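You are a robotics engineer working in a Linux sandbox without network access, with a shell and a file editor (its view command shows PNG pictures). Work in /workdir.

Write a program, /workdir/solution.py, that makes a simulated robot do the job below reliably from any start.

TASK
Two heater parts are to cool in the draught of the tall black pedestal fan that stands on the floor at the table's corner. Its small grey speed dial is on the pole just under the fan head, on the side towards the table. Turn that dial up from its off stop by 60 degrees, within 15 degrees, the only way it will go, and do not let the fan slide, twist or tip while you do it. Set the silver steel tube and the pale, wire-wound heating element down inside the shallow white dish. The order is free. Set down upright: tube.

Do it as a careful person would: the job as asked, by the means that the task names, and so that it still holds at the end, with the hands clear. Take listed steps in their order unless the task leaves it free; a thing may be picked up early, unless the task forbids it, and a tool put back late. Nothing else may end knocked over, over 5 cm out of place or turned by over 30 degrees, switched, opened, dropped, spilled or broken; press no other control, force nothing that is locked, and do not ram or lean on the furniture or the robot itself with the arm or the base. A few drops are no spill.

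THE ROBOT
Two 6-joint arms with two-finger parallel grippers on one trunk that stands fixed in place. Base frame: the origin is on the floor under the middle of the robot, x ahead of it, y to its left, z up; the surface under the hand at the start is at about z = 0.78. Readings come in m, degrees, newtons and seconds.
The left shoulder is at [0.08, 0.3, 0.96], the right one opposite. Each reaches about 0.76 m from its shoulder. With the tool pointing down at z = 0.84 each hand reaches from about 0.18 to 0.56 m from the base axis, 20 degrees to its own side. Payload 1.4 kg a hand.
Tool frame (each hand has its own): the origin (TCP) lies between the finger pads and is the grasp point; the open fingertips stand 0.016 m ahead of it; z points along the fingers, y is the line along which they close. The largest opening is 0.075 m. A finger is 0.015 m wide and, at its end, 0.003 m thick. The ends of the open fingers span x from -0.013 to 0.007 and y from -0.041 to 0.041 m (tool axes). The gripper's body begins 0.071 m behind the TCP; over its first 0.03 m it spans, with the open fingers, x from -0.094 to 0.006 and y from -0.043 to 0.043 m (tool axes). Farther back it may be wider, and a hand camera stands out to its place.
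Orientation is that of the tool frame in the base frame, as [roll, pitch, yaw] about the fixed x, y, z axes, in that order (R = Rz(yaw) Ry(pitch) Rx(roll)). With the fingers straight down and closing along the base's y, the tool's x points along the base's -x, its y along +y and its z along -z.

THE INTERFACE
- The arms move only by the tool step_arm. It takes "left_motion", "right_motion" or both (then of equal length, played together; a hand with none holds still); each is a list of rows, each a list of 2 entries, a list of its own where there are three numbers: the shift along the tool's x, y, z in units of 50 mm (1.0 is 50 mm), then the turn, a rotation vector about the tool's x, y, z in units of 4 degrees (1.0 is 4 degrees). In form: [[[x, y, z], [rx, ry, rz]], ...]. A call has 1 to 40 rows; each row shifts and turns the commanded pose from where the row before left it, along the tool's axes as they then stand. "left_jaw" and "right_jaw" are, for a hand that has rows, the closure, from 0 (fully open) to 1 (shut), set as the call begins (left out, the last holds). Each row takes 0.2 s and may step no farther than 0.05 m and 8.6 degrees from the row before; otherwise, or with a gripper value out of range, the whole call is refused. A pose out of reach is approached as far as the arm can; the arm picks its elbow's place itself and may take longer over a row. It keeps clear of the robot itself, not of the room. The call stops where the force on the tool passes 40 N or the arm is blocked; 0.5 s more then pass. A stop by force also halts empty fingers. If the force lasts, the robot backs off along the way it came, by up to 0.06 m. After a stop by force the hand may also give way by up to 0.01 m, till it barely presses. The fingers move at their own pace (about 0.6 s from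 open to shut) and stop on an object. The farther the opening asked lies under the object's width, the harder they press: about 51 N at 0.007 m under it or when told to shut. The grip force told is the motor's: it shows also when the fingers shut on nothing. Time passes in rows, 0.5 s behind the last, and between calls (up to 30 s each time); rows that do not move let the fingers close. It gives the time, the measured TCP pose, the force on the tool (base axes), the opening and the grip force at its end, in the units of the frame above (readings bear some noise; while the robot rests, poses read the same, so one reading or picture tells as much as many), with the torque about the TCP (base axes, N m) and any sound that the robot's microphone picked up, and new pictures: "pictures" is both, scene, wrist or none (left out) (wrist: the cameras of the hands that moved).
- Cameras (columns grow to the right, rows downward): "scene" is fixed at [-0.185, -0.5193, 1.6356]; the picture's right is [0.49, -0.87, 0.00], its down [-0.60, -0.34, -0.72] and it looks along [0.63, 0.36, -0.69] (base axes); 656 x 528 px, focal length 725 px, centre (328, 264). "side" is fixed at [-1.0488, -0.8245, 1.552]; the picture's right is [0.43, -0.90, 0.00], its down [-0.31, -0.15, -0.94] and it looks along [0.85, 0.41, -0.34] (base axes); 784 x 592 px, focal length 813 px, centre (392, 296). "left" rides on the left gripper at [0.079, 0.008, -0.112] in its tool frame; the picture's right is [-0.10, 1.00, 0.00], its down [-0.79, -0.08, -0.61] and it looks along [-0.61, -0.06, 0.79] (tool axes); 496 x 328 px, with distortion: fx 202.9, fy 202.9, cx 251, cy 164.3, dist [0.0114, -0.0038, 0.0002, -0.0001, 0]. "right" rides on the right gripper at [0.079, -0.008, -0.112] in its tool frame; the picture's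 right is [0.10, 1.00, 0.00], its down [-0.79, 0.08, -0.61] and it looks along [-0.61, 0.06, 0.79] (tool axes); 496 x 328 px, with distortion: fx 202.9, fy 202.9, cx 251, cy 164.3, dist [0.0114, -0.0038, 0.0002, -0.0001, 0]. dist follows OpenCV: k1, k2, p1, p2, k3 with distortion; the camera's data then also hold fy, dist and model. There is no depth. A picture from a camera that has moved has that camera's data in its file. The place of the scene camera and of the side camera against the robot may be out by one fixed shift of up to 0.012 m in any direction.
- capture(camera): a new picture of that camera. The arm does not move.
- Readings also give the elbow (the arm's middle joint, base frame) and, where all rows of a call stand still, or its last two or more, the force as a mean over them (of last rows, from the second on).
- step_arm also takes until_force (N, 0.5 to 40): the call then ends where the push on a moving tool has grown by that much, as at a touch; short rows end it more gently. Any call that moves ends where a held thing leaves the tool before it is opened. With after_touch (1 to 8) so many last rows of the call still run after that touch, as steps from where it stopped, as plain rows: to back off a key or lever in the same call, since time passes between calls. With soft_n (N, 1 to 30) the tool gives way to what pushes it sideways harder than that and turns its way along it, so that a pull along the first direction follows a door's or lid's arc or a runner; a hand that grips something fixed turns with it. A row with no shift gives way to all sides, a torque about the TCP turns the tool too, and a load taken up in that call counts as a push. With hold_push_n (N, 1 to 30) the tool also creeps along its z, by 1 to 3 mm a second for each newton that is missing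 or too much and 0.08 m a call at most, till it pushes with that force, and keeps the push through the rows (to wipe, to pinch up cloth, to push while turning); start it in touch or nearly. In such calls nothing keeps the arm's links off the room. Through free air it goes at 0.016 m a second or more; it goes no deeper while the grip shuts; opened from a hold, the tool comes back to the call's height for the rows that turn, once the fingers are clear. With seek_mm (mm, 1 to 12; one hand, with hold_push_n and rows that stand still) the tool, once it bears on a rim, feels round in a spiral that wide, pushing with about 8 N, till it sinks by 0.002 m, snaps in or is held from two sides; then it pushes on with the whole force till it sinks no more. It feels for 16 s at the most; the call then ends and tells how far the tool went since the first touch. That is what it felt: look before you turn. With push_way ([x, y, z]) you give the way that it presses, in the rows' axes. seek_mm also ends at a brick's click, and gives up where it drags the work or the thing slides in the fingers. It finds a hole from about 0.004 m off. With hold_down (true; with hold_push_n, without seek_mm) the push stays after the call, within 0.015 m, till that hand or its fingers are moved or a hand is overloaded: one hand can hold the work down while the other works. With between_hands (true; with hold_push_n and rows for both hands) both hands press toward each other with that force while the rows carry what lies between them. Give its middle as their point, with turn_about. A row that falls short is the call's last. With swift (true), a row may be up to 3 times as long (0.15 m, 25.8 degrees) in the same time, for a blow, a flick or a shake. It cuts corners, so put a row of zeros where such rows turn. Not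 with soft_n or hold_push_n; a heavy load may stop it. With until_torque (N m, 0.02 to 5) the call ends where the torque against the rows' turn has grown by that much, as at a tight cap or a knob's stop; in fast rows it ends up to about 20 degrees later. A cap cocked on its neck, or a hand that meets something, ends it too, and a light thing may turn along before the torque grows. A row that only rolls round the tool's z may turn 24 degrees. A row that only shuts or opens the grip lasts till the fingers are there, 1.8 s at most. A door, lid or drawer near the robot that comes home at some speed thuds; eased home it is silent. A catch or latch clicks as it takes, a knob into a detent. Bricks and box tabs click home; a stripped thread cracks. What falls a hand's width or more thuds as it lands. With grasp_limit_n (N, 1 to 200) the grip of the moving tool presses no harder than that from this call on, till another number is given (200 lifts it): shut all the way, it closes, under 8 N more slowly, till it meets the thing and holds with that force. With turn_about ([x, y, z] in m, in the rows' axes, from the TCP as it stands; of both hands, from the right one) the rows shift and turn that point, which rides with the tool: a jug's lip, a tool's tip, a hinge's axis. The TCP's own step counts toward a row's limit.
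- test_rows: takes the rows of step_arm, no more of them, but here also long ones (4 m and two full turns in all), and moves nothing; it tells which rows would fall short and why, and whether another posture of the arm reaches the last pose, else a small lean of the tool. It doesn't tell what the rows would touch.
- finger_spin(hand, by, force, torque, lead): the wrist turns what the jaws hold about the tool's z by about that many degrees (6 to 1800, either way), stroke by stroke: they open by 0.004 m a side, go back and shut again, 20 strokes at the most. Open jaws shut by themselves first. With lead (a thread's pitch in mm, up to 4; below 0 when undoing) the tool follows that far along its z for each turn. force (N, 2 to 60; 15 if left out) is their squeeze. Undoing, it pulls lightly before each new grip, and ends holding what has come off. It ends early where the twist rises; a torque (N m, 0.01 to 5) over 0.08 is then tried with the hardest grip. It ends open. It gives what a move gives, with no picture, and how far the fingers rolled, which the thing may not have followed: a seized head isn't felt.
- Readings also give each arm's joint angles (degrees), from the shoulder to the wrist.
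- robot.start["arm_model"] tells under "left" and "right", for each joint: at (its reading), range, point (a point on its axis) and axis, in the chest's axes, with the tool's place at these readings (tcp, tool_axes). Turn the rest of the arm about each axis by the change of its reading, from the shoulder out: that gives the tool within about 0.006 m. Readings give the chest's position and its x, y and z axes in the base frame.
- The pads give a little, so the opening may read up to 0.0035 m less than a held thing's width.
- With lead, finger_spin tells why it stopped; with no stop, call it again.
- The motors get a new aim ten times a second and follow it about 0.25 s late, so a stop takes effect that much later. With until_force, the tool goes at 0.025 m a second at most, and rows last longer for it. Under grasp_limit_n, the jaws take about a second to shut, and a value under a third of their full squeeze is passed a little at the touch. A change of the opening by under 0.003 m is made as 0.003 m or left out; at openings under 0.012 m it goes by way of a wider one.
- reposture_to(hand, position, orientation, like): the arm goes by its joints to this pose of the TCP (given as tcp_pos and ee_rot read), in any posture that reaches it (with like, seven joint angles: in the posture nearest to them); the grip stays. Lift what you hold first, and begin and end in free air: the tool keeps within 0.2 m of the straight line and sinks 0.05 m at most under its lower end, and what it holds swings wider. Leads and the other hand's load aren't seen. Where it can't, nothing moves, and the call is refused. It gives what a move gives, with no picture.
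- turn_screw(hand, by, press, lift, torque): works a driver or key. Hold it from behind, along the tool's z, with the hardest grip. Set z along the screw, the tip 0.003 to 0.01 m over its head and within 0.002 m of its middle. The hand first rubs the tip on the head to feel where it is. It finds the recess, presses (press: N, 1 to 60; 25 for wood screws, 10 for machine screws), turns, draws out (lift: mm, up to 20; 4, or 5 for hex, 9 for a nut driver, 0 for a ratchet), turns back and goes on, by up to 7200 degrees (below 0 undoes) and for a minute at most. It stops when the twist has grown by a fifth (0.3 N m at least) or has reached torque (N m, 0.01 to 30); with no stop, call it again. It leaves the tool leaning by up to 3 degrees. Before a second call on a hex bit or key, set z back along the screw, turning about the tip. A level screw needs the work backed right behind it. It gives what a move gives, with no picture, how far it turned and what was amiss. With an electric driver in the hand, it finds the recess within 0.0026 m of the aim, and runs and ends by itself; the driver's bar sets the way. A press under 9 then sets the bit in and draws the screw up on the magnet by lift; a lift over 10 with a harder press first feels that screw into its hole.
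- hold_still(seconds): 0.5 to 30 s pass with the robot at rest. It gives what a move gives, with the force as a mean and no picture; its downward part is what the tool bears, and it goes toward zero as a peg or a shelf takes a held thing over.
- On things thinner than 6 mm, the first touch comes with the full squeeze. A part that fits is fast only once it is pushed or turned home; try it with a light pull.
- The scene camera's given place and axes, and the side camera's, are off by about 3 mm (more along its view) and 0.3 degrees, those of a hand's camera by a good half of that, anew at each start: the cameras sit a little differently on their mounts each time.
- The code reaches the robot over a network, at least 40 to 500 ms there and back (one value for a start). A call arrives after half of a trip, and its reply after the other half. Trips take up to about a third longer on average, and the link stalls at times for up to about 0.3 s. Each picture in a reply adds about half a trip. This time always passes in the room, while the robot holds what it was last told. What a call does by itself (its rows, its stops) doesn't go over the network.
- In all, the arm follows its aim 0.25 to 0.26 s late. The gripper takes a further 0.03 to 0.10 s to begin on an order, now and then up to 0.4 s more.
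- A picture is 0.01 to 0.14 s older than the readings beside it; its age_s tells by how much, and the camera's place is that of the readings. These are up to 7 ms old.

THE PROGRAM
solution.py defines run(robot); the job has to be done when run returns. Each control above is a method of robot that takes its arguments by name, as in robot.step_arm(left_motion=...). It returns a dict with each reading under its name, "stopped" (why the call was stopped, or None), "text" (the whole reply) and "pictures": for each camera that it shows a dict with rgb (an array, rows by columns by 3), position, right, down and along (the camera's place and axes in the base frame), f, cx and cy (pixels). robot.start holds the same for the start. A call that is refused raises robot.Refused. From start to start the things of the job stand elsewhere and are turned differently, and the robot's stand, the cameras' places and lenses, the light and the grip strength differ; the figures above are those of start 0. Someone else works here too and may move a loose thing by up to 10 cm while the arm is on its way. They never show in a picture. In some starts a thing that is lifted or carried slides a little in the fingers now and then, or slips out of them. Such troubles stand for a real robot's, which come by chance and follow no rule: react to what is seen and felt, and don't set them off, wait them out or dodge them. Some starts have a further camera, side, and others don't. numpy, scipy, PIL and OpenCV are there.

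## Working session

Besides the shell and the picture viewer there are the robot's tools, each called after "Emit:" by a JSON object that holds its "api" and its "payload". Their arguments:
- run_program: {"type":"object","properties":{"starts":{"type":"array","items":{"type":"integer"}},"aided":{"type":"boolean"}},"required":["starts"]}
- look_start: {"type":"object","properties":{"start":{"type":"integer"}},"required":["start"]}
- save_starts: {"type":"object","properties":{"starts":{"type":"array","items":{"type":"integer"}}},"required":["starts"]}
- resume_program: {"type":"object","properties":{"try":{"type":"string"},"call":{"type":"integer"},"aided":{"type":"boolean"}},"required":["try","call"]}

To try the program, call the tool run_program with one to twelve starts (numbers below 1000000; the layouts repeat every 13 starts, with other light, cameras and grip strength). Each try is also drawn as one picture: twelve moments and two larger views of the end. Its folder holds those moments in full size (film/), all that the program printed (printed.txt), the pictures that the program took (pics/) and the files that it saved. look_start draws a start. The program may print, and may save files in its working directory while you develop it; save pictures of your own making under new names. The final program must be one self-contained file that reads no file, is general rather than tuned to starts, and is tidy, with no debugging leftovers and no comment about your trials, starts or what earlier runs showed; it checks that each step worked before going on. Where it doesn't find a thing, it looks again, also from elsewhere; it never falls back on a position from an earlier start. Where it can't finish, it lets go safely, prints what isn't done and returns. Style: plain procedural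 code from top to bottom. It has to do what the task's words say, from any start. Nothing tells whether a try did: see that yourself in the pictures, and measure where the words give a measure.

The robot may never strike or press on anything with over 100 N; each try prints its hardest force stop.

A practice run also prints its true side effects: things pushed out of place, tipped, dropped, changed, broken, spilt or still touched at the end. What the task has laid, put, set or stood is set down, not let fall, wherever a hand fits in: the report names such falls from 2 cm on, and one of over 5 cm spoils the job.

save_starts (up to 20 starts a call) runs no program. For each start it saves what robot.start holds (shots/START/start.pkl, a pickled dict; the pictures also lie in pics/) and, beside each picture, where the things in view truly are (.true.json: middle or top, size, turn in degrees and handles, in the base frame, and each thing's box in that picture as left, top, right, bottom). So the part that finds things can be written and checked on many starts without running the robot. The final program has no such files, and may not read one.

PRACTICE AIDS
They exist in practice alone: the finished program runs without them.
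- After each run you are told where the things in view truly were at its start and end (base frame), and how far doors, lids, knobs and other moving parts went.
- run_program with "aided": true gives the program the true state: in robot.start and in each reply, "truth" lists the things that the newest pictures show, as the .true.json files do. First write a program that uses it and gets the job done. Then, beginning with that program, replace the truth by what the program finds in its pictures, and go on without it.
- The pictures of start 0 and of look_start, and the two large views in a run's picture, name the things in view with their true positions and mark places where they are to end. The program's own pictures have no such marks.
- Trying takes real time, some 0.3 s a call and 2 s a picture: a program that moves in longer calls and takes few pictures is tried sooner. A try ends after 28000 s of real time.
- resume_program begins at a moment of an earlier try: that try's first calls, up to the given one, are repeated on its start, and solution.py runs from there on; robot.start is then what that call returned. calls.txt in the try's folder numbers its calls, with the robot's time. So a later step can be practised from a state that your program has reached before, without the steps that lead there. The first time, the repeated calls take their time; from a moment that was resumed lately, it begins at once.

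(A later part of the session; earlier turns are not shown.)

```bash
cd /workdir; cat src/p2.py
```

```text
# ---------------------------------------------------------------- what is believed
# One Gaussian holds the place (x, y, yaw) of each object, the pose error of each fixed camera, and for each arm its
# joint offsets, its joint slack, a shift of the whole arm, and the error of its camera's mount.

THINGS = ("dish", "tube", "element")
OBJECTS = ("bench", "fan") + THINGS
SIZES = {"right": 21, "left": 21, "scene": 6, "side": 6, **dict.fromkeys(OBJECTS, 3)}
SLOT = {name: np.arange(end - size, end) for (name, size), end in zip(SIZES.items(), np.cumsum(list(SIZES.values())))}
SLACK = np.array([0.2, 0.3, 0.35, 0.55, 0.45, 0.35])


def read_pose(reply, hand):
    rot = Rotation.from_euler("xyz", reply[hand + "_ee_rot"], degrees=True).as_matrix()
    return frame(rot, reply[hand + "_tcp_pos"])


def first_belief(reply):
    """The arms read best where they start: there the shift of the whole arm cancels the joint offsets."""
    spread = np.eye(sum(SIZES.values()))
    for name in ("scene", "side"):
        spread[SLOT[name], SLOT[name]] = [0.005] * 3 + [0.007] * 3
    for hand in HANDS:
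        slot = SLOT[hand]
        spread[slot, slot] = np.r_[0.8, 0.5, 0.6, 1.8, 2.8, 2.8, SLACK, [0.002] * 3, [0.003] * 3, [0.0015] * 3]
        q = solve_joints(hand, read_pose(reply, hand))
        tips = link_frames(hand, q + np.vstack([np.zeros(6), np.eye(6)]))[3][:, :3, 3]
        spread[slot[12:15]] -= (tips[1:] - tips[0]).T @ spread[slot[:6]]
    return np.zeros(len(spread)), spread @ spread.T


def true_pose(state, hand, reading):
    """Where the tool really is when it reads as this pose."""
    error = state[..., SLOT[hand]]
    q = solve_joints(hand, reading) + error[..., :6] + error[..., 6:12]
    return shift(error[..., 12:15]) @ link_frames(hand, q)[3]


def reading_joints(state, hand, pose):
    """What the joints read when the tool really is at this pose."""
    error = state[SLOT[hand]]
    return solve_joints(hand, shift(-error[12:15]) @ pose) - error[:6] - error[6:12]


def place_of(state, name):
    return flat(*np.moveaxis(state[..., SLOT[name]], -1, 0), z=0.0 if name == "fan" else TABLE_Z)


def camera_of(state, view):
    error = state[..., SLOT[view["name"]][-6:]]
    camera = view["camera"] @ frame(rotmat(error[..., :3]), error[..., 3:])
    if view["name"] not in HANDS:
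        return camera
    return true_pose(state, view["name"], view["reading"]) @ inverse(view["reading"]) @ camera


def assume(belief, slot, mean, spread):
    """A belief in which these entries are started afresh."""
    state, cov = belief[0].copy(), belief[1].copy()
    state[slot], cov[slot], cov[:, slot] = mean, 0, 0
    cov[slot, slot] = np.square(spread)
    return state, cov


def loosen(belief, slot, keep, spread):
    """A belief in which these entries have wandered: they keep a share of their value and gain some doubt."""
    state, cov = belief[0].copy(), belief[1].copy()
    state[slot] *= keep
    cov[slot] *= keep
    cov[:, slot] *= keep
    cov[slot, slot] += np.square(spread)
    return state, cov


# ---------------------------------------------------------------- pictures


def project(view, camera, points):
    """Pixels of points; those behind or far beside the lens land outside the picture."""
    p = carry(inverse(camera), points)
    xy = p[..., :2] / np.maximum(p[..., 2:], 0.005)
    r = np.minimum(xy[..., :1] ** 2 + xy[..., 1:] ** 2, 3)
    return xy * (1 + view["dist"][0] * r + view["dist"][1] * r * r) * view["focal"] + view["centre"]


def sample(image, pixels):
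    """Interpolated picture values at pixels of any array shape; zero outside."""
    points = np.clip(pixels, -9, 9999).reshape(-1, 2).astype(np.float32)
    grid = np.pad(points, ((0, 512 - len(points) % 512), (0, 0))).reshape(-1, 512, 2)
    values = cv2.remap(image, grid, None, cv2.INTER_LINEAR).reshape(grid.shape[0] * 512, -1)
    return values[:len(points)].reshape(pixels.shape[:-1] + image.shape[2:])


def corners(low, high):
    return np.stack(combos(*zip(low, high)), -1).astype(float)


def cover(view, pose, points, grow=3):
    """Mark as hidden the part of the picture that the convex body with these corners takes up."""
    pixels = np.clip(project(view, view["camera"], carry(pose, points)), -4000, 4000)
    hull = cv2.convexHull(pixels.round().astype(np.int32))
    cv2.fillConvexPoly(view["free"], hull, 0)
    cv2.polylines(view["free"], [hull], True, 0, 2 * grow + 1)


def camera_frame(picture):
    axes = np.array([picture[k] for k in ("right", "down", "along")]).T
    return frame(Rotation.from_matrix(axes).as_matrix(), picture["position"])


def make_view(reply, name):
    """A picture (as logarithms, so that light does not matter) with its camera, and with the robot masked out."""
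    picture = reply["pictures"][name]
    rgb = picture["rgb"].astype(np.float32)
    view = {"name": name, "camera": camera_frame(picture), "dist": picture.get("dist", (0, 0)),
            "centre": np.array([picture["cx"], picture["cy"]]),
            "focal": np.array([picture["f"], picture.get("fy", picture["f"])]),
            "image": np.log(cv2.GaussianBlur(rgb, (0, 0), 0.6) + 10),
            "free": np.pad(np.ones(np.subtract(rgb.shape[:2], 4), np.float32), 2)}
    if name in HANDS:
        tool = view["reading"] = read_pose(reply, name)
        half = reply[name + "_width"] / 2
        finger = np.vstack([corners([-0.006, half, 0.015], [0.007, half + 0.003, 0.015]),
                            corners([-0.08, half, -0.075], [0.009, half + 0.022, -0.061])])
        for body in (finger, finger * [1, -1, 1], corners([-0.094, -0.046, -0.09], [0.009, 0.046, -0.061])):
            cover(view, tool, body)
        return view
    cover(view, DECK[1], corners(-DECK[2], DECK[2]), 1)
    for hand in HANDS:
        centres, radii = body_balls(hand, solve_joints(hand, read_pose(reply, hand)), reply[hand + "_width"])
        sizes = picture["f"] * (radii + 0.004) / np.maximum(carry(inverse(view["camera"]), centres)[:, 2], 0.1)
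        for pixel, size in zip(np.clip(project(view, view["camera"], centres), -4000, 4000), sizes):
            cv2.circle(view["free"], pixel.astype(int).tolist(), int(size), 0, -1)
    return view


# ---------------------------------------------------------------- edge models
# A model gives, for an eye in the object's frame, one row for each point on an edge: its place, the edge's
# direction, and what lies to the left of it as the eye sees it (1: the brighter side, -1: the darker, 0: either).


def circle(radius, z, count=24):
    a = np.linspace(0, 2 * np.pi, count, endpoint=False)
    return np.stack([radius * np.cos(a), radius * np.sin(a), np.full(count, z)], -1)


def rectangle(a, b, z):
    return np.array([[-a, -b, z], [a, -b, z], [a, b, z], [-a, b, z]])


def lathe(*rings):
    return np.vstack([circle(radius, z) for radius, z in rings])


def facing(points, height):
    """Points turned from about z to about x, at this height."""
    return points[:, [2, 0, 1]] + height * Z


def trace(path, sign, step, closed=True):
    path = np.vstack([path, path[:1]] if closed else [path])
    way = np.r_[0, np.cumsum(np.linalg.norm(np.diff(path, axis=0), axis=1))]
    count = max(int(round(way[-1] / step)), 1)
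    marks = (np.arange(count) + 0.5) / count * way[-1]
    points = np.stack([np.interp(marks, way, c) for c in path.T], -1)
    return np.c_[points, unit(np.diff(path, axis=0))[np.searchsorted(way, marks) - 1], np.full(count, sign)]


def outline(points, eye, sign, step, along=None):
    """The silhouette of a convex body, with the body to its left; if an axis is given, only the parts along it."""
    ahead = unit(points.mean(0) - eye)
    right = unit(np.cross(ahead, [0.3, 0.2, 1]))
    rays = (points - eye) / np.maximum((points - eye) @ ahead, 0.005)[:, None]
    plane = np.stack([rays @ right, rays @ np.cross(right, ahead)], -1).astype(np.float32)
    edges = trace(points[cv2.convexHull(plane, returnPoints=False)[:, 0]], sign, step)
    return edges if along is None else edges[np.abs(edges[:, 3:6] @ along) > 0.9]


def fan_edges(eye):
    box = np.vstack([corners(-half, half) for half in [0.03, 0.03, 0.055] - 0.008 * (1 - np.eye(3))]) + DIAL_Z * Z
    motor = facing(lathe((0.055, -0.115), (0.0675, -0.071), (0.0675, 0.1), (0.052, 0.115)), HEAD_Z)
    edges = [outline(lathe((POLE_RADIUS, 0.1), (POLE_RADIUS, 0.88)), eye, -1, 0.025, Z),
             outline(lathe((POLE_RADIUS, 1.02), (POLE_RADIUS, 1.07)), eye, -1, 0.012, Z),
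             trace(circle(0.2, 0.017), 0, 0.045), outline(box, eye, -1, 0.007), outline(motor, eye, -1, 0.02)]
    sight = eye - [DIAL_OUT, 0, DIAL_Z]
    if np.linalg.norm(sight) < 0.35:
        rims = [(DIAL_RADIUS - inset, DIAL_OUT + s * (DIAL_HALF - 0.002 + inset)) for s in (-1, 1) for inset in (0, 0.002)]
        edges.append(outline(facing(lathe(*rims), DIAL_Z), eye, 0, 0.002))
        if unit(sight)[0] > 0.1:
            for centre in circle(0.0256, 0, 6)[:4]:
                edges.append(trace(facing(rectangle(0.0099, 0.0054, 0.0316) + centre, DIAL_Z), 1, 0.004))
    return np.vstack(edges)


def bench_edges(eye):
    rim = np.array([[0, -BENCH_WIDTH, 0], [0, 0, 0], [0.9, 0, 0]])
    post = corners(POST[0], POST[1]).clip(max=0.3)
    return np.vstack([trace(rim, -1, 0.015, False), outline(post, eye, 0, 0.04, Z)])


def dish_edges(eye):
    foot = trace(rectangle(*(DISH_HALF - 0.006), 0), 1, 0.016)
    foot = foot[(np.cross(foot[:, 3:6], Z) * unit(eye - foot[:, :3])).sum(1) > 0.35]
    return np.vstack([trace(rectangle(*DISH_HALF, DISH_HEIGHT), 1, 0.01),
                      trace(rectangle(*(DISH_HALF - DISH_WALL), DISH_HEIGHT), -1, 0.01), foot])


def tube_edges(eye):
    body = outline(lathe((TUBE_RADIUS, 0.004), (TUBE_RADIUS, TUBE_HEIGHT)), eye, -1, 0.005)
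    mouth = trace(circle(TUBE_RADIUS - 0.0016, TUBE_HEIGHT), -1, 0.004)
    return np.vstack([body[body[:, 2] < TUBE_HEIGHT - 0.003], mouth])


def element_edges(eye):
    middle = ELEMENT_HALF[2] * Z
    edges = [outline(corners([-0.042, -0.0142, -0.0142], [0.042, 0.0142, 0.0142]) + middle, eye, 0, 0.006, X)]
    for side in turn(X, [0, 90, 180, 270]):
        if unit(eye - middle) @ side[:, 2] > 0.55:
            coil = trace(rectangle(0.038, 0.009, 0.0095) @ side.T + middle, -1, 0.006)
            plates = trace(rectangle(0.0417, 0.012, 0.0155) @ side.T + middle, -1, 0.003)
            edges += [coil[np.abs(coil[:, 3]) > 0.9], plates[np.abs(plates[:, 3]) < 0.1]]
    return np.vstack(edges)


MODELS = {"fan": fan_edges, "bench": bench_edges, "dish": dish_edges, "tube": tube_edges, "element": element_edges}


# ---------------------------------------------------------------- fitting the models to pictures


def edge_pixels(view, eye, edges):
    """Where the edge points lie in the picture and the direction to their left; eye: the camera in their frame."""
    pixels = project(view, eye, edges[:, :3])
    along = unit(project(view, eye, edges[:, :3] + 0.001 * edges[:, 3:6]) - pixels)
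    return pixels, np.stack([along[..., 1], -along[..., 0]], -1)


def find_edges(view, eye, edges, reach):
    """For each edge point: its pixel and normal, how far along the normal an edge lies, and how clear that is."""
    pixels, normals = edge_pixels(view, eye, edges)
    marks = np.arange(-reach - 1.5, reach + 1.6, 0.5)
    line = pixels[:, None] + marks[:, None] * normals[:, None]
    beside = normals[:, None, ::-1] * [1, -1]
    colours = sum(sample(view["image"], line + k * beside) for k in (-1, 0, 1)) / 3
    step, sign = colours[:, 4:] - colours[:, :-4], edges[:, 6:]
    strength = np.where(sign == 0, np.sqrt((step ** 2).mean(-1)), step.mean(-1) * sign)
    strength *= sample(view["free"], line[:, 2:-2]) > 0.99
    marks, left, middle, right = marks[3:-3], strength[:, :-2], strength[:, 1:-1], strength[:, 2:]
    peaks = np.where((middle > left) & (middle >= right), np.tanh(middle / 0.12), 0)
    rows, best = np.arange(len(edges)), np.argmax(peaks * np.exp(-(marks / reach) ** 2), 1)
    a, b, c = left[rows, best], middle[rows, best], right[rows, best]
    offsets = marks[best] + 0.25 * (a - c) / np.minimum(a - 2 * b + c, -1e-9)
    return pixels, normals, np.clip(offsets, -reach, reach), np.maximum(peaks[rows, best], 0)


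def object_obstacles(state, name, room):
    pose = place_of(state, name)
    if name in THINGS:
        return thing_obstacles(name, pose, room)
    return fan_obstacles(pose, room) if name == "fan" else bench_obstacles(pose, room)


def visible_edges(state, view, name, known):
    """The edges of an object that are in the picture and hidden neither by the robot nor by a known object."""
    camera, pose = camera_of(state, view), place_of(state, name)
    edges = MODELS[name]((inverse(pose) @ camera)[:3, 3])
    edges = edges[sample(view["free"], project(view, camera, carry(pose, edges[:, :3]))) > 0.99]
    points = carry(pose, edges[:, :3])[:, None]
    rays = camera[:3, 3] - points
    steps = np.r_[np.arange(0.008, 0.1, 0.008), np.arange(0.1, 1.3, 0.025)][:, None]
    rays = points + unit(rays) * np.minimum(steps, np.linalg.norm(rays, axis=-1, keepdims=True))
    shades = [DECK] + [o for other in known for o in object_obstacles(state, other, -0.002)]
    if name == "fan":
        shades.append(rod(pose @ frame(turn(Y, 90), DIAL_Z * Z), DIAL_RADIUS - 0.002, DIAL_OUT - 0.003, DIAL_OUT + 0.003))
    return edges[np.all([distance(o, rays).min(1) > -0.001 for o in shades], 0)]


def evidence_maps(view):
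    """Half-size maps of how much an edge of each direction and kind stands out, for 5 tolerances."""
    image, maps = cv2.pyrDown(view["image"]), []
    gx, gy = cv2.Sobel(image, cv2.CV_32F, 1, 0) / 4, cv2.Sobel(image, cv2.CV_32F, 0, 1) / 4
    for a in np.arange(16) * np.pi / 8:
        across, along = gx * np.cos(a) + gy * np.sin(a), gy * np.cos(a) - gx * np.sin(a)
        skew = 2 * np.sqrt((along ** 2).mean(-1))
        maps.append([across.mean(-1) - skew, np.sqrt((across ** 2).mean(-1)) - skew])
    maps = np.tanh(np.maximum(np.array(maps, np.float32), 0) / 0.1).reshape((32,) + image.shape[:2])
    free = cv2.erode(view["free"], np.ones((3, 3)))[::2, ::2]
    levels = []
    for size in (1, 3, 5, 9, 15):
        kernel = cv2.getStructuringElement(cv2.MORPH_ELLIPSE, (size, size))
        spread = np.array([cv2.blur(cv2.dilate(m * free, kernel), (size, size)) for m in maps])
        spread = spread.reshape((16, 2) + free.shape)
        levels.append((100 * free * (spread - 0.7 * spread.mean(0) - 0.2)).astype(np.int8))
    return np.array(levels)


def match(view, name, eyes, metres, pixels, most=50):
    """Scores for many poses of the camera in an object's frame, with a tolerance in metres plus pixels."""
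    if "evidence" not in view:
        view["evidence"] = evidence_maps(view)
    height, width = view["evidence"].shape[-2:]
    scores, groups = np.zeros(len(eyes)), np.round(unit(eyes[:, :3, 3]) * 5) @ [1, 11, 121]
    for group in np.unique(groups):
        members = np.flatnonzero(groups == group)
        edges = MODELS[name](eyes[members, :3, 3].mean(0))
        edges = edges[::len(edges) // most + 1]
        spots, normals = edge_pixels(view, eyes[members], edges)
        ranges = np.linalg.norm(edges[:, :3] - eyes[members, None, :3, 3], axis=-1)
        level = np.searchsorted([1.5, 3, 6, 11], pixels + metres * view["focal"][0] / ranges)
        way = np.round(np.arctan2(normals[..., 1], normals[..., 0]) * 8 / np.pi).astype(int) + 8 * (edges[:, 6] < 0)
        u, v = np.moveaxis(np.clip(spots / 2 + 0.5, 0, [width - 1, height - 1]).astype(int), -1, 0)
        scores[members] = view["evidence"][level, way % 16, (edges[:, 6] == 0) * 1, v, u].mean(1) / 100
    return scores


def eyes_of(states, view, name):
    return inverse(place_of(states, name)) @ camera_of(states, view)


def refine(belief, state, views, names, known, reaches=(6, 4, 3, 2, 2)):
    """Fit the edges from this state on. Returns the new belief, a score, and each object's (found, visible) edges."""
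    mean, cov = belief
    prior, nudges = np.linalg.inv(cov), 0.01 * np.sqrt(np.diag(cov))
    for index, reach in enumerate(reaches):
        if index in (0, 2):
            parts = [(view, name, visible_edges(state, view, name, known)) for view in views for name in names]
        hessian, pull, tally = prior.copy(), prior @ (mean - state), {name: np.zeros(2) for name in names}
        for view, name, edges in parts:
            if len(edges) < 4:
                continue
            slot = np.r_[SLOT[view["name"]], SLOT[name]]
            pixels, normals, offsets, clear = find_edges(view, eyes_of(state, view, name), edges, reach)
            moved = project(view, eyes_of(state + np.diag(nudges)[slot], view, name), edges[:, :3])
            slopes = ((moved - pixels) * normals).sum(-1) / nudges[slot, None]
            weights = clear / (1 + (3 * offsets / reach) ** 2) * min(0.6, 40 / len(edges))
            hessian[np.ix_(slot, slot)] += slopes * weights @ slopes.T
            pull[slot] += slopes @ (weights * offsets)
            tally[name] += (clear * np.exp(-(offsets / 1.5) ** 2)).sum(), len(edges)
        state = state + np.linalg.solve(hessian, pull)
    score = sum(found - 0.3 * visible for found, visible in tally.values()) - (state - mean) @ prior @ (state - mean)
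    return (state, np.linalg.inv(hessian)), score, tally


def align(belief, views, names, known):
    """Search the likely states for the one that fits the pictures best, and refine it."""
    rng, (mean, cov) = np.random.default_rng(0), belief
    root, draws = np.linalg.cholesky(cov), np.zeros((1, len(mean)))
    for width, tolerance in ((1.1, 7), (0.4, 4), (0.2, 2)):
        draws = np.vstack([draws, np.repeat(draws, 600 // len(draws), 0) + width * rng.normal(size=(600, len(mean)))])
        states = mean + draws @ root.T
        scores = sum(match(view, name, eyes_of(states, view, name), 0, tolerance, 90) for view in views for name in names)
        draws = draws[np.argsort(-scores)[:20]]
    starts = [mean] + list(mean + draws[:2] @ root.T)
    return max((refine(belief, start, views, names, known) for start in starts), key=lambda fit: fit[1])


def search(belief, views, name, places, step, swing, count=4):
    """The best few distinct places (x, y, yaw) for an object, from a grid with these steps (m, degrees)."""
    (state, cov), rng = belief, np.random.default_rng(0)
    states = state + rng.normal(size=(30, len(state))) @ np.linalg.cholesky(cov).T
    doubts = [0.8 * view["focal"][0] * np.linalg.norm(camera_of(states, view)[:, :3, 2].std(0)) for view in views]

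    def score(places, metres):
        poses = inverse(flat(*places.T, z=place_of(state, name)[2, 3]))
        return sum(match(view, name, poses @ camera_of(state, view), metres, doubt) for view, doubt in zip(views, doubts))

    scores, found = score(places, 0.6 * step), []
    for _ in range(3 * count):
        best = places[np.argmax(scores)]
        scores[np.linalg.norm(places[:, :2] - best[:2], axis=1) < 1.6 * step] -= 0.3 * scores.max()
        near = best + rng.uniform(-1, 1, (150, 3)) * [step, step, swing]
        near_scores = score(near, 0.15 * step)
        found.append((near_scores.max(), near[np.argmax(near_scores)]))
    return [place for _, place in sorted(found, key=lambda f: -f[0])[:count]]
```

```bash
cd /workdir; cat src/p3.py src/p3b.py src/p4.py src/p9.py
```

```text
# ---------------------------------------------------------------- moving
# The job is one dictionary: the robot, its last reply, the belief, the objects found so far, and for each hand the
# commanded pose, the way its joints last moved, its joints at the last look, and the balls that cover its load.


def start_job(robot):
    reply = robot.start
    return {"robot": robot, "reply": reply, "belief": first_belief(reply), "known": [], "clicks": 0, "rng": np.random.default_rng(0),
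            "command": {hand: read_pose(reply, hand) for hand in HANDS},
            "lean": {hand: np.zeros(6) for hand in HANDS},
            "looked": {hand: solve_joints(hand, read_pose(reply, hand)) for hand in HANDS},
            "load": dict.fromkeys(HANDS)}


def place(job, name):
    return place_of(job["belief"][0], name)


def joints_read(job, hand):
    return solve_joints(hand, read_pose(job["reply"], hand))


def tool_pose(job, hand):
    return true_pose(job["belief"][0], hand, read_pose(job["reply"], hand))


def opening_of(job, hand):
    return job["reply"][hand + "_width"]


def surroundings(job, hand, room, without=()):
    other = HANDS[hand == "right"]
    obstacles = [o for name in job["known"] if name not in without for o in object_obstacles(job["belief"][0], name, room)]
    return obstacles + [DECK, MAST] + arm_obstacles(other, joints_read(job, other), 0.03)


def leeway(job, hand, poses, opening, obstacles, load=None):
    """How far the arm keeps from the obstacles at these poses (-1 where it cannot reach), and its joints there."""
    q = solve_joints(hand, poses)
    reached = np.minimum(joint_margin(q), joint_margin(reading_joints(job["belief"][0], hand, poses))) > 4
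    free = np.full(reached.shape, -1.0)
    if reached.any():
        free[reached] = clearance(hand, q[reached], opening, obstacles, load)
    return free, q


def send(job, hand, poses, opening=None, **options):
    """Command these poses, one a row unless a step is too long for that. Returns why the arm stopped, or None."""
    poses = np.concatenate([job["command"][hand][None], poses])
    metres, degrees = apart(poses[:-1], poses[1:])
    parts = np.maximum(metres / 0.048, degrees / 8.3).astype(int) + 1
    poses = np.concatenate([between(a, b, np.arange(1, n + 1) / n) for a, b, n in zip(poses, poses[1:], parts)])
    if opening is not None:
        options[hand + "_jaw"] = float(np.clip(1 - opening / FULL_OPENING, 0, 1))
    for batch in np.array_split(poses, (len(poses) + 39) // 40):
        steps = inverse(np.concatenate([job["command"][hand][None], batch[:-1]])) @ batch
        rows = np.stack([steps[:, :3, 3] / 0.05, np.degrees(rotvec(steps[:, :3, :3])) / 4], 1).tolist()
        job["reply"] = reply = job["robot"].step_arm(**{hand + "_motion": rows}, **options)
        job["clicks"] += "click" in str(reply.get("heard"))
        lost = reply["stopped"] or apart(batch[-1], read_pose(reply, hand))[0] > 0.04
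        job["command"][hand] = read_pose(reply, hand) if lost else batch[-1]
        if lost:
            debug("lost", job=job, hand=hand)
            return reply["stopped"] or "fell short"
    return None


def dead_band(hand, q):
    """How far each joint trails its command, in degrees: friction grows with the lever that a joint bears."""
    upper, fore, wrist, tool = (f[:2, 3] for f in link_frames(hand, q))
    levers = np.linalg.norm(tool - np.array([upper, fore, wrist]), axis=1)
    return np.r_[0.2, [0, 0.25, 0.3] + levers * [1.35, 0.6, 1.6], 0.3, 0.25]


def follow(job, hand, poses, speed=0.1, **options):
    """Lead the tool through these true poses, with a soft start and stop and with friction made up for."""
    q = np.vstack([joints_read(job, hand), reading_joints(job["belief"][0], hand, poses)])
    path = link_frames(hand, q)[3]
    metres, degrees = apart(path[:-1], path[1:])
    way = np.r_[0, np.cumsum(np.maximum(metres, degrees * max(0.003, speed / 30)) + 1e-9)]
    count = int(np.ceil(way[-1] / (speed * 0.2))) + 2
    ramp = np.minimum(np.minimum(np.arange(count), np.arange(count)[::-1]) + 0.7, 2)
    q = np.stack([np.interp(np.r_[0, np.cumsum(ramp)] / ramp.sum() * way[-1], way, c) for c in q.T], -1)
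    lean, aims = job["lean"][hand], []
    sag = solve_joints(hand, job["command"][hand]) - q[0] - lean * dead_band(hand, q[0])
    for before, after in zip(q, q[1:]):
        lean = np.clip(lean + (after - before) / 0.15, -1, 1)
        aims.append(after + sag + lean * dead_band(hand, after))
    job["lean"][hand] = lean
    return send(job, hand, link_frames(hand, np.array(aims))[3], **options)


def glide(job, hand, goal, speed=0.08, **options):
    return follow(job, hand, between(tool_pose(job, hand), goal, np.linspace(0.1, 1, 10)), speed, **options)


def settle(job, hand, goal, within=0.002, tries=3):
    """Lead the soft arm on until it has come to the goal. Returns the distance that is left."""
    for _ in range(tries):
        metres, degrees = apart(tool_pose(job, hand), goal)
        if (metres < within and degrees < 1.5) or glide(job, hand, goal, 0.04):
            break
    return apart(tool_pose(job, hand), goal)[0]


def set_jaws(job, hand, opening, rows=3, **options):
    return send(job, hand, np.array([job["command"][hand]] * rows), opening, **options)


def travel(job, hand, goal, room=0.015, speed=0.18, **options):
    """Go to a pose round the obstacles. Returns whether the arm got there."""
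    start, end = solve_joints(hand, np.array([tool_pose(job, hand), goal]))
    path = plan_joint_path(hand, start, end, opening_of(job, hand), surroundings(job, hand, room), job["load"][hand])
    return path is not None and not follow(job, hand, path, speed, **options)


# ---------------------------------------------------------------- looking


def photograph(job, hand, pictures="wrist"):
    """New pictures, with the arm at rest. The slack of its joints has changed by as much as they have moved."""
    send(job, hand, job["command"][hand][None], pictures=pictures)
    q = joints_read(job, hand)
    keep = min(0.9, np.exp(-np.linalg.norm(q - job["looked"][hand]) / 40))
    job["belief"] = loosen(job["belief"], SLOT[hand][6:12], keep, SLACK * np.sqrt(1 - keep ** 2))
    job["looked"][hand] = q
    return [make_view(job["reply"], name) for name in job["reply"]["pictures"]]


def camera_mount(job, hand):
    """The hand's camera in its tool frame."""
    start = job["robot"].start
    return inverse(read_pose(start, hand)) @ camera_frame(start["pictures"][hand])


def aim_camera(job, hand, target, eyes):
    """Tool poses, at random rolls, that put the camera at these places with the target in view above the fingers."""
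    ahead, rng = unit(target - eyes), job["rng"]
    right = unit(np.cross(rng.normal(size=eyes.shape), ahead))
    rot = np.stack([right, np.cross(ahead, right), ahead], -1)
    rot = rot @ turn(X, -rng.uniform(0, 24, len(eyes))) @ turn(Y, rng.uniform(-25, 25, len(eyes)))
    return frame(rot, eyes) @ inverse(camera_mount(job, hand))
# ---------------------------------------------------------------- finding the objects

FRESH = {"bench": [0.02, 0.02, 2], "fan": [0.015, 0.015, 6], "dish": [0.01, 0.01, 5], "tube": [0.008, 0.008, 5],
         "element": [0.008, 0.008, 6]}


def guess_bench(belief, views):
    """Where the corner of a pale, colourless top fits best into a plan of the room at table height."""
    cells = np.stack(combos(*[np.arange(-130, 131) / 100] * 2, [TABLE_Z]), -1).reshape(261, 261, 3)
    plan = 0
    for view in views:
        low, high = view["image"].min(-1), view["image"].max(-1)
        pale = np.clip((low - 1.5 * (high - low) - np.percentile(high, 95) + 0.7) / 0.2, -1, 1)
        plan = plan + sample((pale * view["free"]).astype(np.float32), project(view, camera_of(belief[0], view), cells))
    plan, pattern, options = plan.clip(-0.3, 1), np.full((140, 43), -1, np.float32), []
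    pattern[20:, :33] = 1
    for yaw in range(-90, 91, 2):
        turned = (cells @ turn(Z, yaw).T)[..., :2]
        scores = cv2.filter2D(sample(plan, turned[..., ::-1] * 100 + 130), -1, pattern, None, (33, 20), 0, cv2.BORDER_CONSTANT)
        scores[np.linalg.norm(turned, axis=-1) > 0.8] = 0
        options.append((scores.max(), *turned.reshape(-1, 2)[np.argmax(scores)], yaw))
    return [np.array(max(options)[1:])]


def guess_fan(belief, views):
    """Places for the fan: on the floor near the bench's corner, facing the bench."""
    x, y, swing = combos(np.arange(-0.4, 0.8, 0.025), np.arange(0.1, 0.8, 0.025), np.arange(-45, 46, 15))
    poses = place_of(belief[0], "bench") @ flat(x, y, np.degrees(np.arctan2(-0.18 - y, 0.5 - x)) + swing)
    return search(belief, views, "fan", np.c_[poses[:, :2, 3], yaw_of(poses)], 0.025, 12)


def guess_thing(belief, views, name, known):
    """Places for a loose thing on the bench, clear of the known ones."""
    step, swing = {"dish": (0.016, 8), "tube": (0.008, 180), "element": (0.012, 10)}[name]
    x, y, yaw = combos(np.arange(0, 0.85, step), np.arange(-0.005, -BENCH_WIDTH, -step), np.arange(0, 180, 1.5 * swing))
    poses = place_of(belief[0], "bench") @ flat(x, y, yaw, 0)
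    if name != "dish":
        taken = [o for other in known for o in object_obstacles(belief[0], other, 0)]
        poses = poses[gap(taken, carry(poses, thing_balls(name)[:, :3] + 0.005 * Z), 0) > 0.003]
    return search(belief, views, name, np.c_[poses[:, :2, 3], yaw_of(poses)], step, swing)


def find(belief, views, name, known):
    """The place where an object shows best in these pictures, or None if it shows too poorly."""
    if name in THINGS:
        guesses = guess_thing(belief, views, name, known)
    else:
        guesses = guess_fan(belief, views) if name == "fan" else guess_bench(belief, views)
    fits = [align(assume(belief, SLOT[name], guess, FRESH[name]), views, [name], known + [name]) for guess in guesses]
    belief, score, tally = max(fits, key=lambda fit: fit[1])
    found, visible = tally[name]
    debug("find", name, belief[0][SLOT[name]], round(score), tally[name].round(), [round(f[1]) for f in fits])
    return belief[0][SLOT[name]] if found > max(25, 0.55 * visible) else None


def study(job, views, wanted=()):
    """Bring the belief up to these pictures: give up the things that are no longer in their places, and search for
    the wanted objects that are missing. Returns the names of the objects that show well."""
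    before, untried, changed = job["belief"], list(wanted), True
    while changed:
        known = job["known"]
        job["belief"], _, tally = align(before, views, known, known) if known else (before, 0, {})
        debug("tally", {name: t.round().tolist() for name, t in tally.items()})
        gone = [name for name in known if name in THINGS and tally[name][0] < 0.45 * tally[name][1] - 6]
        job["known"], changed = [name for name in known if name not in gone], bool(gone)
        for name in [name for name in untried if name not in known]:
            if changed or (name != "bench" and "bench" not in known):
                break
            untried.remove(name)
            spot = find((job["belief"][0], job["belief"][1] + 0.1 * before[1]), views, name, known)
            if spot is not None:
                before, job["known"], changed = assume(before, SLOT[name], spot, FRESH[name]), known + [name], True
    return [name for name, (found, visible) in tally.items() if found > max(12, 0.45 * visible)]
# ---------------------------------------------------------------- the dial
# The cage leaves no room in front of the dial, so the hand takes it by the rim from the side and swings round its axis.

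DIAL_TURN, DIAL_STROKE, DIAL_OPENING = 60, 22, 0.044


def dial_grip(job, side, swing, back=0.0):
    """The tool at the dial's rim, swung the way that turns it up; side 1 is the side of the OFF mark."""
    level = frame(turn(Z, -17 * side) @ np.array([-X, side * Z, side * Y]).T, [DIAL_OUT + 0.002, -side * (back + 0.001), 0])
    return place(job, "fan") @ frame(turn(X, -np.asarray(swing)), DIAL_Z * Z) @ level


def choose_dial_grip(job):
    """The hand, the side and the middle angle of the stroke that has the most room."""
    options, swings = [], np.arange(-25, 26, 2.5)
    for hand in HANDS:
        for side in (1, -1):
            poses = np.array([dial_grip(job, side, swings, back) for back in (0, 0.04, 0.08)])
            free, q = leeway(job, hand, poses, DIAL_OPENING, surroundings(job, hand, 0))
            worth = (free + 0.0002 * np.minimum(joint_margin(q), 20)).min(0) - 0.003 * np.abs(q[0, :, 4]) / 45
            options += [(worth[i - 4:i + 5].min(), hand, side, swings[i]) for i in range(4, len(swings) - 4)]
    return max(options)


def watch_fan(job, hand):
    """Look at the fan with a hand's camera. Returns the picture, or None if the fan was not recognised in it."""
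    views = photograph(job, hand)
    belief, _, tally = align(job["belief"], views, ["fan"], job["known"])
    found, visible = tally["fan"]
    debug("fan", tally["fan"].round(), belief[0][SLOT["fan"]], belief[0][SLOT[hand]][:12].round(1))
    if found < max(12, 0.4 * visible):
        return None
    job["belief"] = belief
    return views[0]


def go_to_dial_view(job, hand, side, room):
    """Bring the camera to where it sees the face of the dial."""
    fan, knob = place(job, "fan"), np.array([DIAL_OUT, 0, DIAL_Z])
    offsets = job["rng"].uniform([0.02, 0.05, -0.12], [0.13, 0.24, 0.14], (12000, 3)) * [1, -side, 1]
    poses = aim_camera(job, hand, carry(fan, knob[None]), carry(fan, knob + offsets))
    free, q = leeway(job, hand, poses, opening_of(job, hand), surroundings(job, hand, 0))
    ranges = np.linalg.norm(offsets, axis=1)
    strange = np.linalg.norm((q - solve_joints(hand, dial_grip(job, side, 0, 0.05))) * [1, 1, 1, 1, 1, 0.5], axis=1)
    worth = np.log(offsets[:, 0] / ranges ** 2) + 3 * offsets[:, 2] - strange / 120 + 60 * np.minimum(free - room, 0)
    return any(travel(job, hand, poses[i], room / 2) for i in np.argsort(-worth)[:4] if free[i] > room / 2)


def pointer_angle(job, view):
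    """The angle from OFF at which a bright line best matches the dial's face, and how well it does (up to 1)."""
    eye, face = eyes_of(job["belief"][0], view, "fan"), DIAL_OUT + DIAL_HALF + 0.0011
    disc = project(view, eye, facing(lathe(*[(r, face) for r in np.arange(0.002, 0.0101, 0.0005)]), DIAL_Z))
    angles, line = np.arange(-15, 196), beads([face, -0.002, 0], [face, -0.0105, 0], 12)
    lines = project(view, eye, carry(frame(turn(X, -angles), DIAL_Z * Z), line))
    patterns = np.exp(-((disc - lines[:, :, None]) ** 2).sum(-1) / 2).sum(1)
    u, v = (disc - disc.mean(0)).T
    shading = np.linalg.qr(np.c_[np.ones(len(disc)), u, v, u * u, u * v, v * v])[0]
    seen, patterns = (unit(a - a @ shading @ shading.T) for a in (sample(view["image"], disc).mean(-1), patterns))
    return angles[np.argmax(patterns @ seen)], (patterns @ seen).max()


def read_dial(job, hand, side):
    """The dial's angle as its pointer shows it, or None."""
    for _ in range(4):
        view = watch_fan(job, hand) if go_to_dial_view(job, hand, side, 0.015) else None
        if view is not None:
            angle, sureness = pointer_angle(job, view)
            debug("pointer", angle, sureness)
            if sureness > 0.55:
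                return angle
    return None


def stroke_dial(job, hand, side, middle, degrees):
    """Turn the dial by this much in short strokes. Returns how much of it the hand has made with a good grip."""
    count = int(np.ceil(abs(1.04 * degrees) / DIAL_STROKE))
    swings = middle + np.linspace(-0.52, 0.52, 9) * degrees / count
    if not travel(job, hand, dial_grip(job, side, swings[0], 0.08), 0.01):
        return 0
    for back in (0.035, 0):
        if watch_fan(job, hand) is None or glide(job, hand, dial_grip(job, side, swings[0], back), 0.04):
            glide(job, hand, dial_grip(job, side, swings[0], 0.08))
            return 0
    watch_fan(job, hand)
    made, swing = 0, swings[0]
    for _ in range(count):
        if swing != swings[0] and follow(job, hand, dial_grip(job, side, swings[::-1][1:]), 0.04):
            break
        swing = swings[0]
        settle(job, hand, dial_grip(job, side, swing))
        set_jaws(job, hand, 0, 6, grasp_limit_n=30)
        debug("shut", job=job, hand=hand, goal=dial_grip(job, side, swing))
        held = abs(opening_of(job, hand) - 2 * DIAL_RADIUS) < 0.005
        if held:
            held, swing = not follow(job, hand, dial_grip(job, side, swings[1:]), 0.03), swings[-1]
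        debug("swung", job=job, hand=hand, goal=dial_grip(job, side, swing))
        set_jaws(job, hand, DIAL_OPENING)
        if not held:
            break
        made += degrees / count
    glide(job, hand, dial_grip(job, side, swing, 0.08), 0.05)
    return made


def turn_dial(job):
    """Returns what is amiss, or None."""
    worth, hand, side, middle = choose_dial_grip(job)
    if worth < -0.02:
        return "no hand reaches the dial"
    set_jaws(job, hand, DIAL_OPENING, 1)
    if not any(go_to_dial_view(job, hand, side, 0.035) and watch_fan(job, hand) for _ in range(4)):
        return "the dial was not found"
    angle = 0
    for _ in range(5):
        clicks = job["clicks"]
        made = stroke_dial(job, hand, side, choose_dial_grip(job)[3], DIAL_TURN - angle)
        seen, in_detent = read_dial(job, hand, side), job["clicks"] > clicks
        if seen is None and not in_detent:
            return "the dial's pointer could not be read"
        angle = angle + made if seen is None else seen
        if abs(angle - DIAL_TURN) < (20 if in_detent else 7):
            return None
    return f"the dial stands at about {angle:.0f} degrees"
def debug(*a, job=None, hand=None, goal=None):
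    if job is not None:
        r = job["reply"]
        a += ("t", r["t"], r["stopped"], "F", r[hand + "_contact_force"], "w", r[hand + "_width"], r[hand + "_finger_force"], r.get("heard", ""))
        if goal is not None:
            now = tool_pose(job, hand)
            a += ("off", ((now[:3, 3] - goal[:3, 3]) * 1000).round(1), "tool", ((inverse(goal) @ now)[:3, 3] * 1000).round(1), round(float(apart(goal, now)[1]), 1))
    print(*a, file=open("debug.txt", "a"))
```

```bash
cd /workdir; cat solution.py dev/ex.py dev/tv.py dev/lib.py dev/t10.py dev/run10.sh dev/build.py dev/t5.py
```

```text
import sys; sys.path.insert(0,'/workdir/dev')
from ex import *
def run(robot):
    robot=Rec(robot); job,P=aided_job(robot)
    try:
        hand=choose_dial_grip(job)[1]
        glide(job,hand,shift(0.04*Z)@tool_pose(job,hand),opening=DIAL_OPENING)
        print(hand,turn_dial(job))
    finally: robot.save()
import sys; sys.path.insert(0,'/workdir/dev')
from tv import *
class Rec:
    def __init__(s,robot):
        s.r=robot; s.start=robot.start; s.Refused=robot.Refused; s.log=[('start',{},robot.start)]
    def __getattr__(s,n):
        f=getattr(s.r,n)
        def g(**k):
            r=f(**k); s.log.append((n,k,r)); return r
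        return g
    def save(s): pickle.dump(s.log,open('log.pkl','wb'))
def aided_job(robot):
    job=start_job(robot); T=truth(robot.start['truth']); P=truth_places(T)
    for k in P: job['belief']=assume(job['belief'],SLOT[k],P[k],[.006,.006,2]); job['known'].append(k)
    return job,P
def dial_now(job):
    for c in('side','scene'):
        try: r=job['robot'].capture(camera=c)
        except Exception as e: continue
        T=truth(r['truth'])
        if 'dial' in T: return T['dial']['now'],T['dial']['centre']
def st(job,hand,tag,goal=None):
    r=job['reply']; e=inverse(place(job,'fan'))@tool_pose(job,hand)
    print(tag,'t',r['t'],r['stopped'],'F',r[hand+'_contact_force'],'T',r[hand+'_ft_torque'],'w',r[hand+'_width'],r[hand+'_finger_force'],'tcp',((e[:3,3]-[DIAL_OUT,0,DIAL_Z])*1000).round(1),'' if goal is None else 'off %.1f mm %.1f deg'%(apart(goal,tool_pose(job,hand))[0]*1000,apart(goal,tool_pose(job,hand))[1]),[v for k,v in r.items() if 'sound' in k])
import main
from main import *
from lib import truth, load, grid, gam, room2base
import pickle, time, sys
np.set_printoptions(precision=3,suppress=True,linewidth=220)
def truth_places(T):
    R,t=room2base(T); n=R@np.array([0.5,-0.8660254,0]); pole=np.array(T['dial']['centre'])-0.0455*n; c=R@[0.25,-0.2597,0]+t
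    P={'fan':np.r_[pole[:2],np.degrees(np.arctan2(n[1],n[0]))],'bench':np.r_[c[:2],np.degrees(np.arctan2(R[1,0],R[0,0]))]}
    for k in THINGS:
        if k in T: P[k]=np.r_[T[k]['centre'][:2],T[k]['yaw']]
    return P
def err(name,a,b):
    per={'dish':180,'element':180,'tube':1e-9}.get(name,360)
    return np.r_[(a[:2]-b[:2])*1000,(a[2]-b[2]+per/2)%per-per/2]
def overlay(view,state,names,k=1,known=None):
    im=cv2.resize(gam(np.clip(np.exp(view['image'])-10,0,255)[:,:,::-1],0.7),None,fx=k,fy=k,interpolation=cv2.INTER_CUBIC)
    im[cv2.resize(view['free'],None,fx=k,fy=k)<0.5]//=2
    for n in names:
        e=visible_edges(state,view,n,known or names)
        if not len(e): continue
        p,nn,o,w=find_edges(view,eyes_of(state,view,n),e,2)
        for a,ww in zip(p,w*np.exp(-(o/1.5)**2)): cv2.circle(im,((a+0.5)*k-0.5).round().astype(int).tolist(),1,(0,255,0) if ww>0.4 else (0,0,255),-1 if k>1 else 1)
    return im
import pickle, json, numpy as np, cv2
def load(s):
    d=pickle.load(open(f'/workdir/shots/{s}/start.pkl','rb'))
    t=json.load(open(f'/workdir/shots/{s}/pics/000_scene.true.json'))['things']
    return d,truth(t)
def truth(t):
    T={}
    for x in t:
        n=x['name']
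        if 'dial' in n: T['dial']=x
        elif 'element' in n: T['element']=x
        elif 'tube' in n: T['tube']=x
        elif 'dish' in n and 'centre' in x: T['dish']=x
    return T
def Rz(a):
    c,s=np.cos(a),np.sin(a); return np.array([[c,-s,0],[s,c,0],[0,0,1.]])
def room2base(T):
    a=T['dial']['axis']; ang=np.round(np.degrees(np.arctan2(a[1],a[0]))/15)*15-120
    R=Rz(np.radians(ang)); t=np.array(T['dial']['centre'])-R@np.array([0.623,0.11,0.955])
    return R,t
def camR(p): return np.array([p['right'],p['down'],p['along']],float)
def proj(p,P):
    q=(np.asarray(P,float)-np.array(p['position']))@camR(p).T
    x=q[...,0]/q[...,2]; y=q[...,1]/q[...,2]
    if 'dist' in p:
        k1,k2,p1,p2,k3=p['dist']; r=x*x+y*y; g=1+k1*r+k2*r*r+k3*r**3
        x,y=x*g+2*p1*x*y+p2*(r+2*x*x),y*g+p1*(r+2*y*y)+2*p2*x*y
    return np.stack([p['f']*x+p['cx'],p.get('fy',p['f'])*y+p['cy']],-1)
def ray(p,uv):
    uv=np.asarray(uv,float); x=(uv[...,0]-p['cx'])/p['f']; y=(uv[...,1]-p['cy'])/p.get('fy',p['f'])
    if 'dist' in p:
        k1,k2=p['dist'][:2]; x0,y0=x,y
        for _ in range(4):
            r=x*x+y*y; g=1+k1*r+k2*r*r; x,y=x0/g,y0/g
    d=np.stack([x,y,np.ones_like(x)],-1)@camR(p); return d/np.linalg.norm(d,axis=-1,keepdims=True)
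def onz(p,uv,z):
    d=ray(p,uv); o=np.array(p['position']); return o+d*((z-o[2])/d[...,2])[...,None]
def tri(rays):
    A=np.zeros((3,3));b=np.zeros(3)
    for o,d in rays:
        M=np.eye(3)-np.outer(d,d); A+=M; b+=M@o
    x=np.linalg.solve(A,b); return x,[round(float(np.linalg.norm(np.cross(x-o,d))),4) for o,d in rays]
def draw(im,p,P,col=(0,255,255),k=1,closed=False,off=(0,0)):
    P=np.asarray(P,float)
    z=(P-np.array(p['position']))@np.array(p['along'])
    uv=(proj(p,P)-np.array(off)+0.5)*k-0.5
    n=len(P)
    for i in range(n if closed else n-1):
        j=(i+1)%n
        if z[i]>0.02 and z[j]>0.02 and np.abs(uv[[i,j]]).max()<2e4:
            cv2.line(im,tuple(np.round(uv[i]*16).astype(int).tolist()),tuple(np.round(uv[j]*16).astype(int).tolist()),col,1,cv2.LINE_AA,4)
def gam(im,g=0.6): return (255*(im/255.)**g).astype(np.uint8)
def grid(ims,n):
    H=max(i.shape[0] for i in ims); W=max(i.shape[1] for i in ims)
    M=np.zeros((H*((len(ims)+n-1)//n),W*n,3),np.uint8)
    for k,i in enumerate(ims): M[k//n*H:k//n*H+i.shape[0],k%n*W:k%n*W+i.shape[1]]=i
    return M
n0=np.array([0.5,-0.8660254,0]); u0=np.array([0.8660254,0.5,0]); zz=np.array([0,0,1.])
def circ(c,a,b,r,N=48):
    t=np.linspace(0,2*np.pi,N+1)[:,None]; return c+r*(np.cos(t)*a+np.sin(t)*b)
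def box(c,ax,h,N=6):
    L=[]
    for i in range(3):
        j,k=(i+1)%3,(i+2)%3
        for a in(-1,1):
            for b in(-1,1):
                o=c+a*h[j]*ax[j]+b*h[k]*ax[k]; L.append(np.linspace(o-h[i]*ax[i],o+h[i]*ax[i],N))
    return L
def truth_curves(T):
    R,t=room2base(T); I=np.eye(3)
    D=np.array([0.623,0.11,0.955]); pole=D-0.053*n0; pole[2]=0
    C=[circ(pole+0.02*zz,n0,u0,0.2),np.linspace(pole,pole+1.18*zz,30),circ(D+0.005*n0,u0,zz,0.014),np.linspace([1.5,-0.252,0.78],[0.25,-0.252,0.78],30),np.linspace([0.25,-0.252,0.78],[0.25,-0.62,0.78],30)]
    C=[c@R.T+t for c in C]
    for k in('element','dish'):
        if k in T: C+=box(np.array(T[k]['centre']),Rz(np.radians(T[k]['yaw'])).T,np.array(T[k]['size'])/2)
    if 'tube' in T:
        c=np.array(T['tube']['centre'])
        C+=[circ(c+0.0475*zz,I[0],I[1],0.0175),circ(c-0.0475*zz,I[0],I[1],0.019)]
    return C
from tv import *
D=[]; main.debug=lambda *a,**k: D.append(a)
side=int(sys.argv[1])
for s in map(int,sys.argv[2:]):
    d,T=load(s); P=truth_places(T)
    class R: start=d
    job=start_job(R); views=[make_view(d,c) for c in d['pictures'] if side or c!='side']; out=''; t=time.time(); D.clear()
    study(job,views,OBJECTS); tal=[a for a in D if a[0]=='tally'][-1][1]
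    for n in OBJECTS:
        a=[a for a in D if a[0]=='find' and a[1]==n]
        if not a: continue
        a=a[-1]; ok=n in job['known']; e=err(n,job['belief'][0][SLOT[n]] if ok else a[2],P[n]).round().astype(int)
        out+=' | %s%s %d,%d,%d %d/%d'%('' if ok else '!',n[:2],*e,*(tal[n] if ok else a[4]))
    print(s,'%.0fs'%(time.time()-t),out,flush=True)
export OMP_NUM_THREADS=1 OPENBLAS_NUM_THREADS=1; (python t10.py $1 0 1 2 3 4 5 6 7 8 9 > /tmp/o1 2>&1 &  python t10.py $1 10 11 12 13 14 15 16 17 18 19 > /tmp/o2 2>&1; wait); cat /tmp/o1 /tmp/o2
import glob
s='\n\n'.join(open(f).read().strip('\n')+'\n' for f in sorted(glob.glob('/workdir/src/p*.py')))
open('/workdir/dev/main.py','w').write(s)
from tv import *
def views_of(run,first=0):
    L=pickle.load(open(f'/workdir/runs/{run}/log.pkl','rb')); T=truth(L[0][2]['truth']); P=truth_places(T)
    b=first_belief(L[0][2]); b=assume(b,SLOT['fan'],P['fan'],[.004,.004,1.5]); last={}
    for i,(n,k,r) in enumerate(L):
        for h in HANDS:
            if i<max(first,1) or h not in r['pictures']: continue
            v=make_view(r,h); q=solve_joints(h,v['reading'])
            keep=min(.9,np.exp(-np.linalg.norm(q-last.get(h,q+99))/40)); last[h]=q
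            b=loosen(b,SLOT[h][6:12],keep,SLACK*np.sqrt(1-keep**2))
            b,sc,tal=align(b,[v],['fan'],['fan'])
            yield i,v,b,truth(r.get('truth',[])).get('dial',{}).get('now')
if __name__=='__main__':
    ims=[]
    for run,f in(('007_start0',0),('004_start8',33)):
        for i,v,b,now in views_of(run,f):
            eye=eyes_of(b[0],v,'fan'); e=eye[:3,3]-[DIAL_OUT+DIAL_HALF,0,DIAL_Z]
            if unit(e)[0]<0.28: continue
            y,z=np.meshgrid(np.linspace(-.02,.02,240),np.linspace(.02,-.02,240)); p=np.stack([y*0+DIAL_OUT+DIAL_HALF,y,z+DIAL_Z],-1)
            im=np.exp(sample(v['image'],project(v,eye,p.reshape(-1,3)).reshape(240,240,2)))[:,:,::-1]-10
            im=np.clip(im*120/np.median(im[90:150,90:150]),0,255).astype(np.uint8).copy()
            for r in(30,60,82): cv2.circle(im,(120,120),r,(0,255,255),1)
            cv2.putText(im,'%s %s'%(now,(e*1000).round()),(3,14),0,.45,(0,255,0)); ims.append(im)
    cv2.imwrite('/workdir/v/a.png',grid(ims[:12],6))
```

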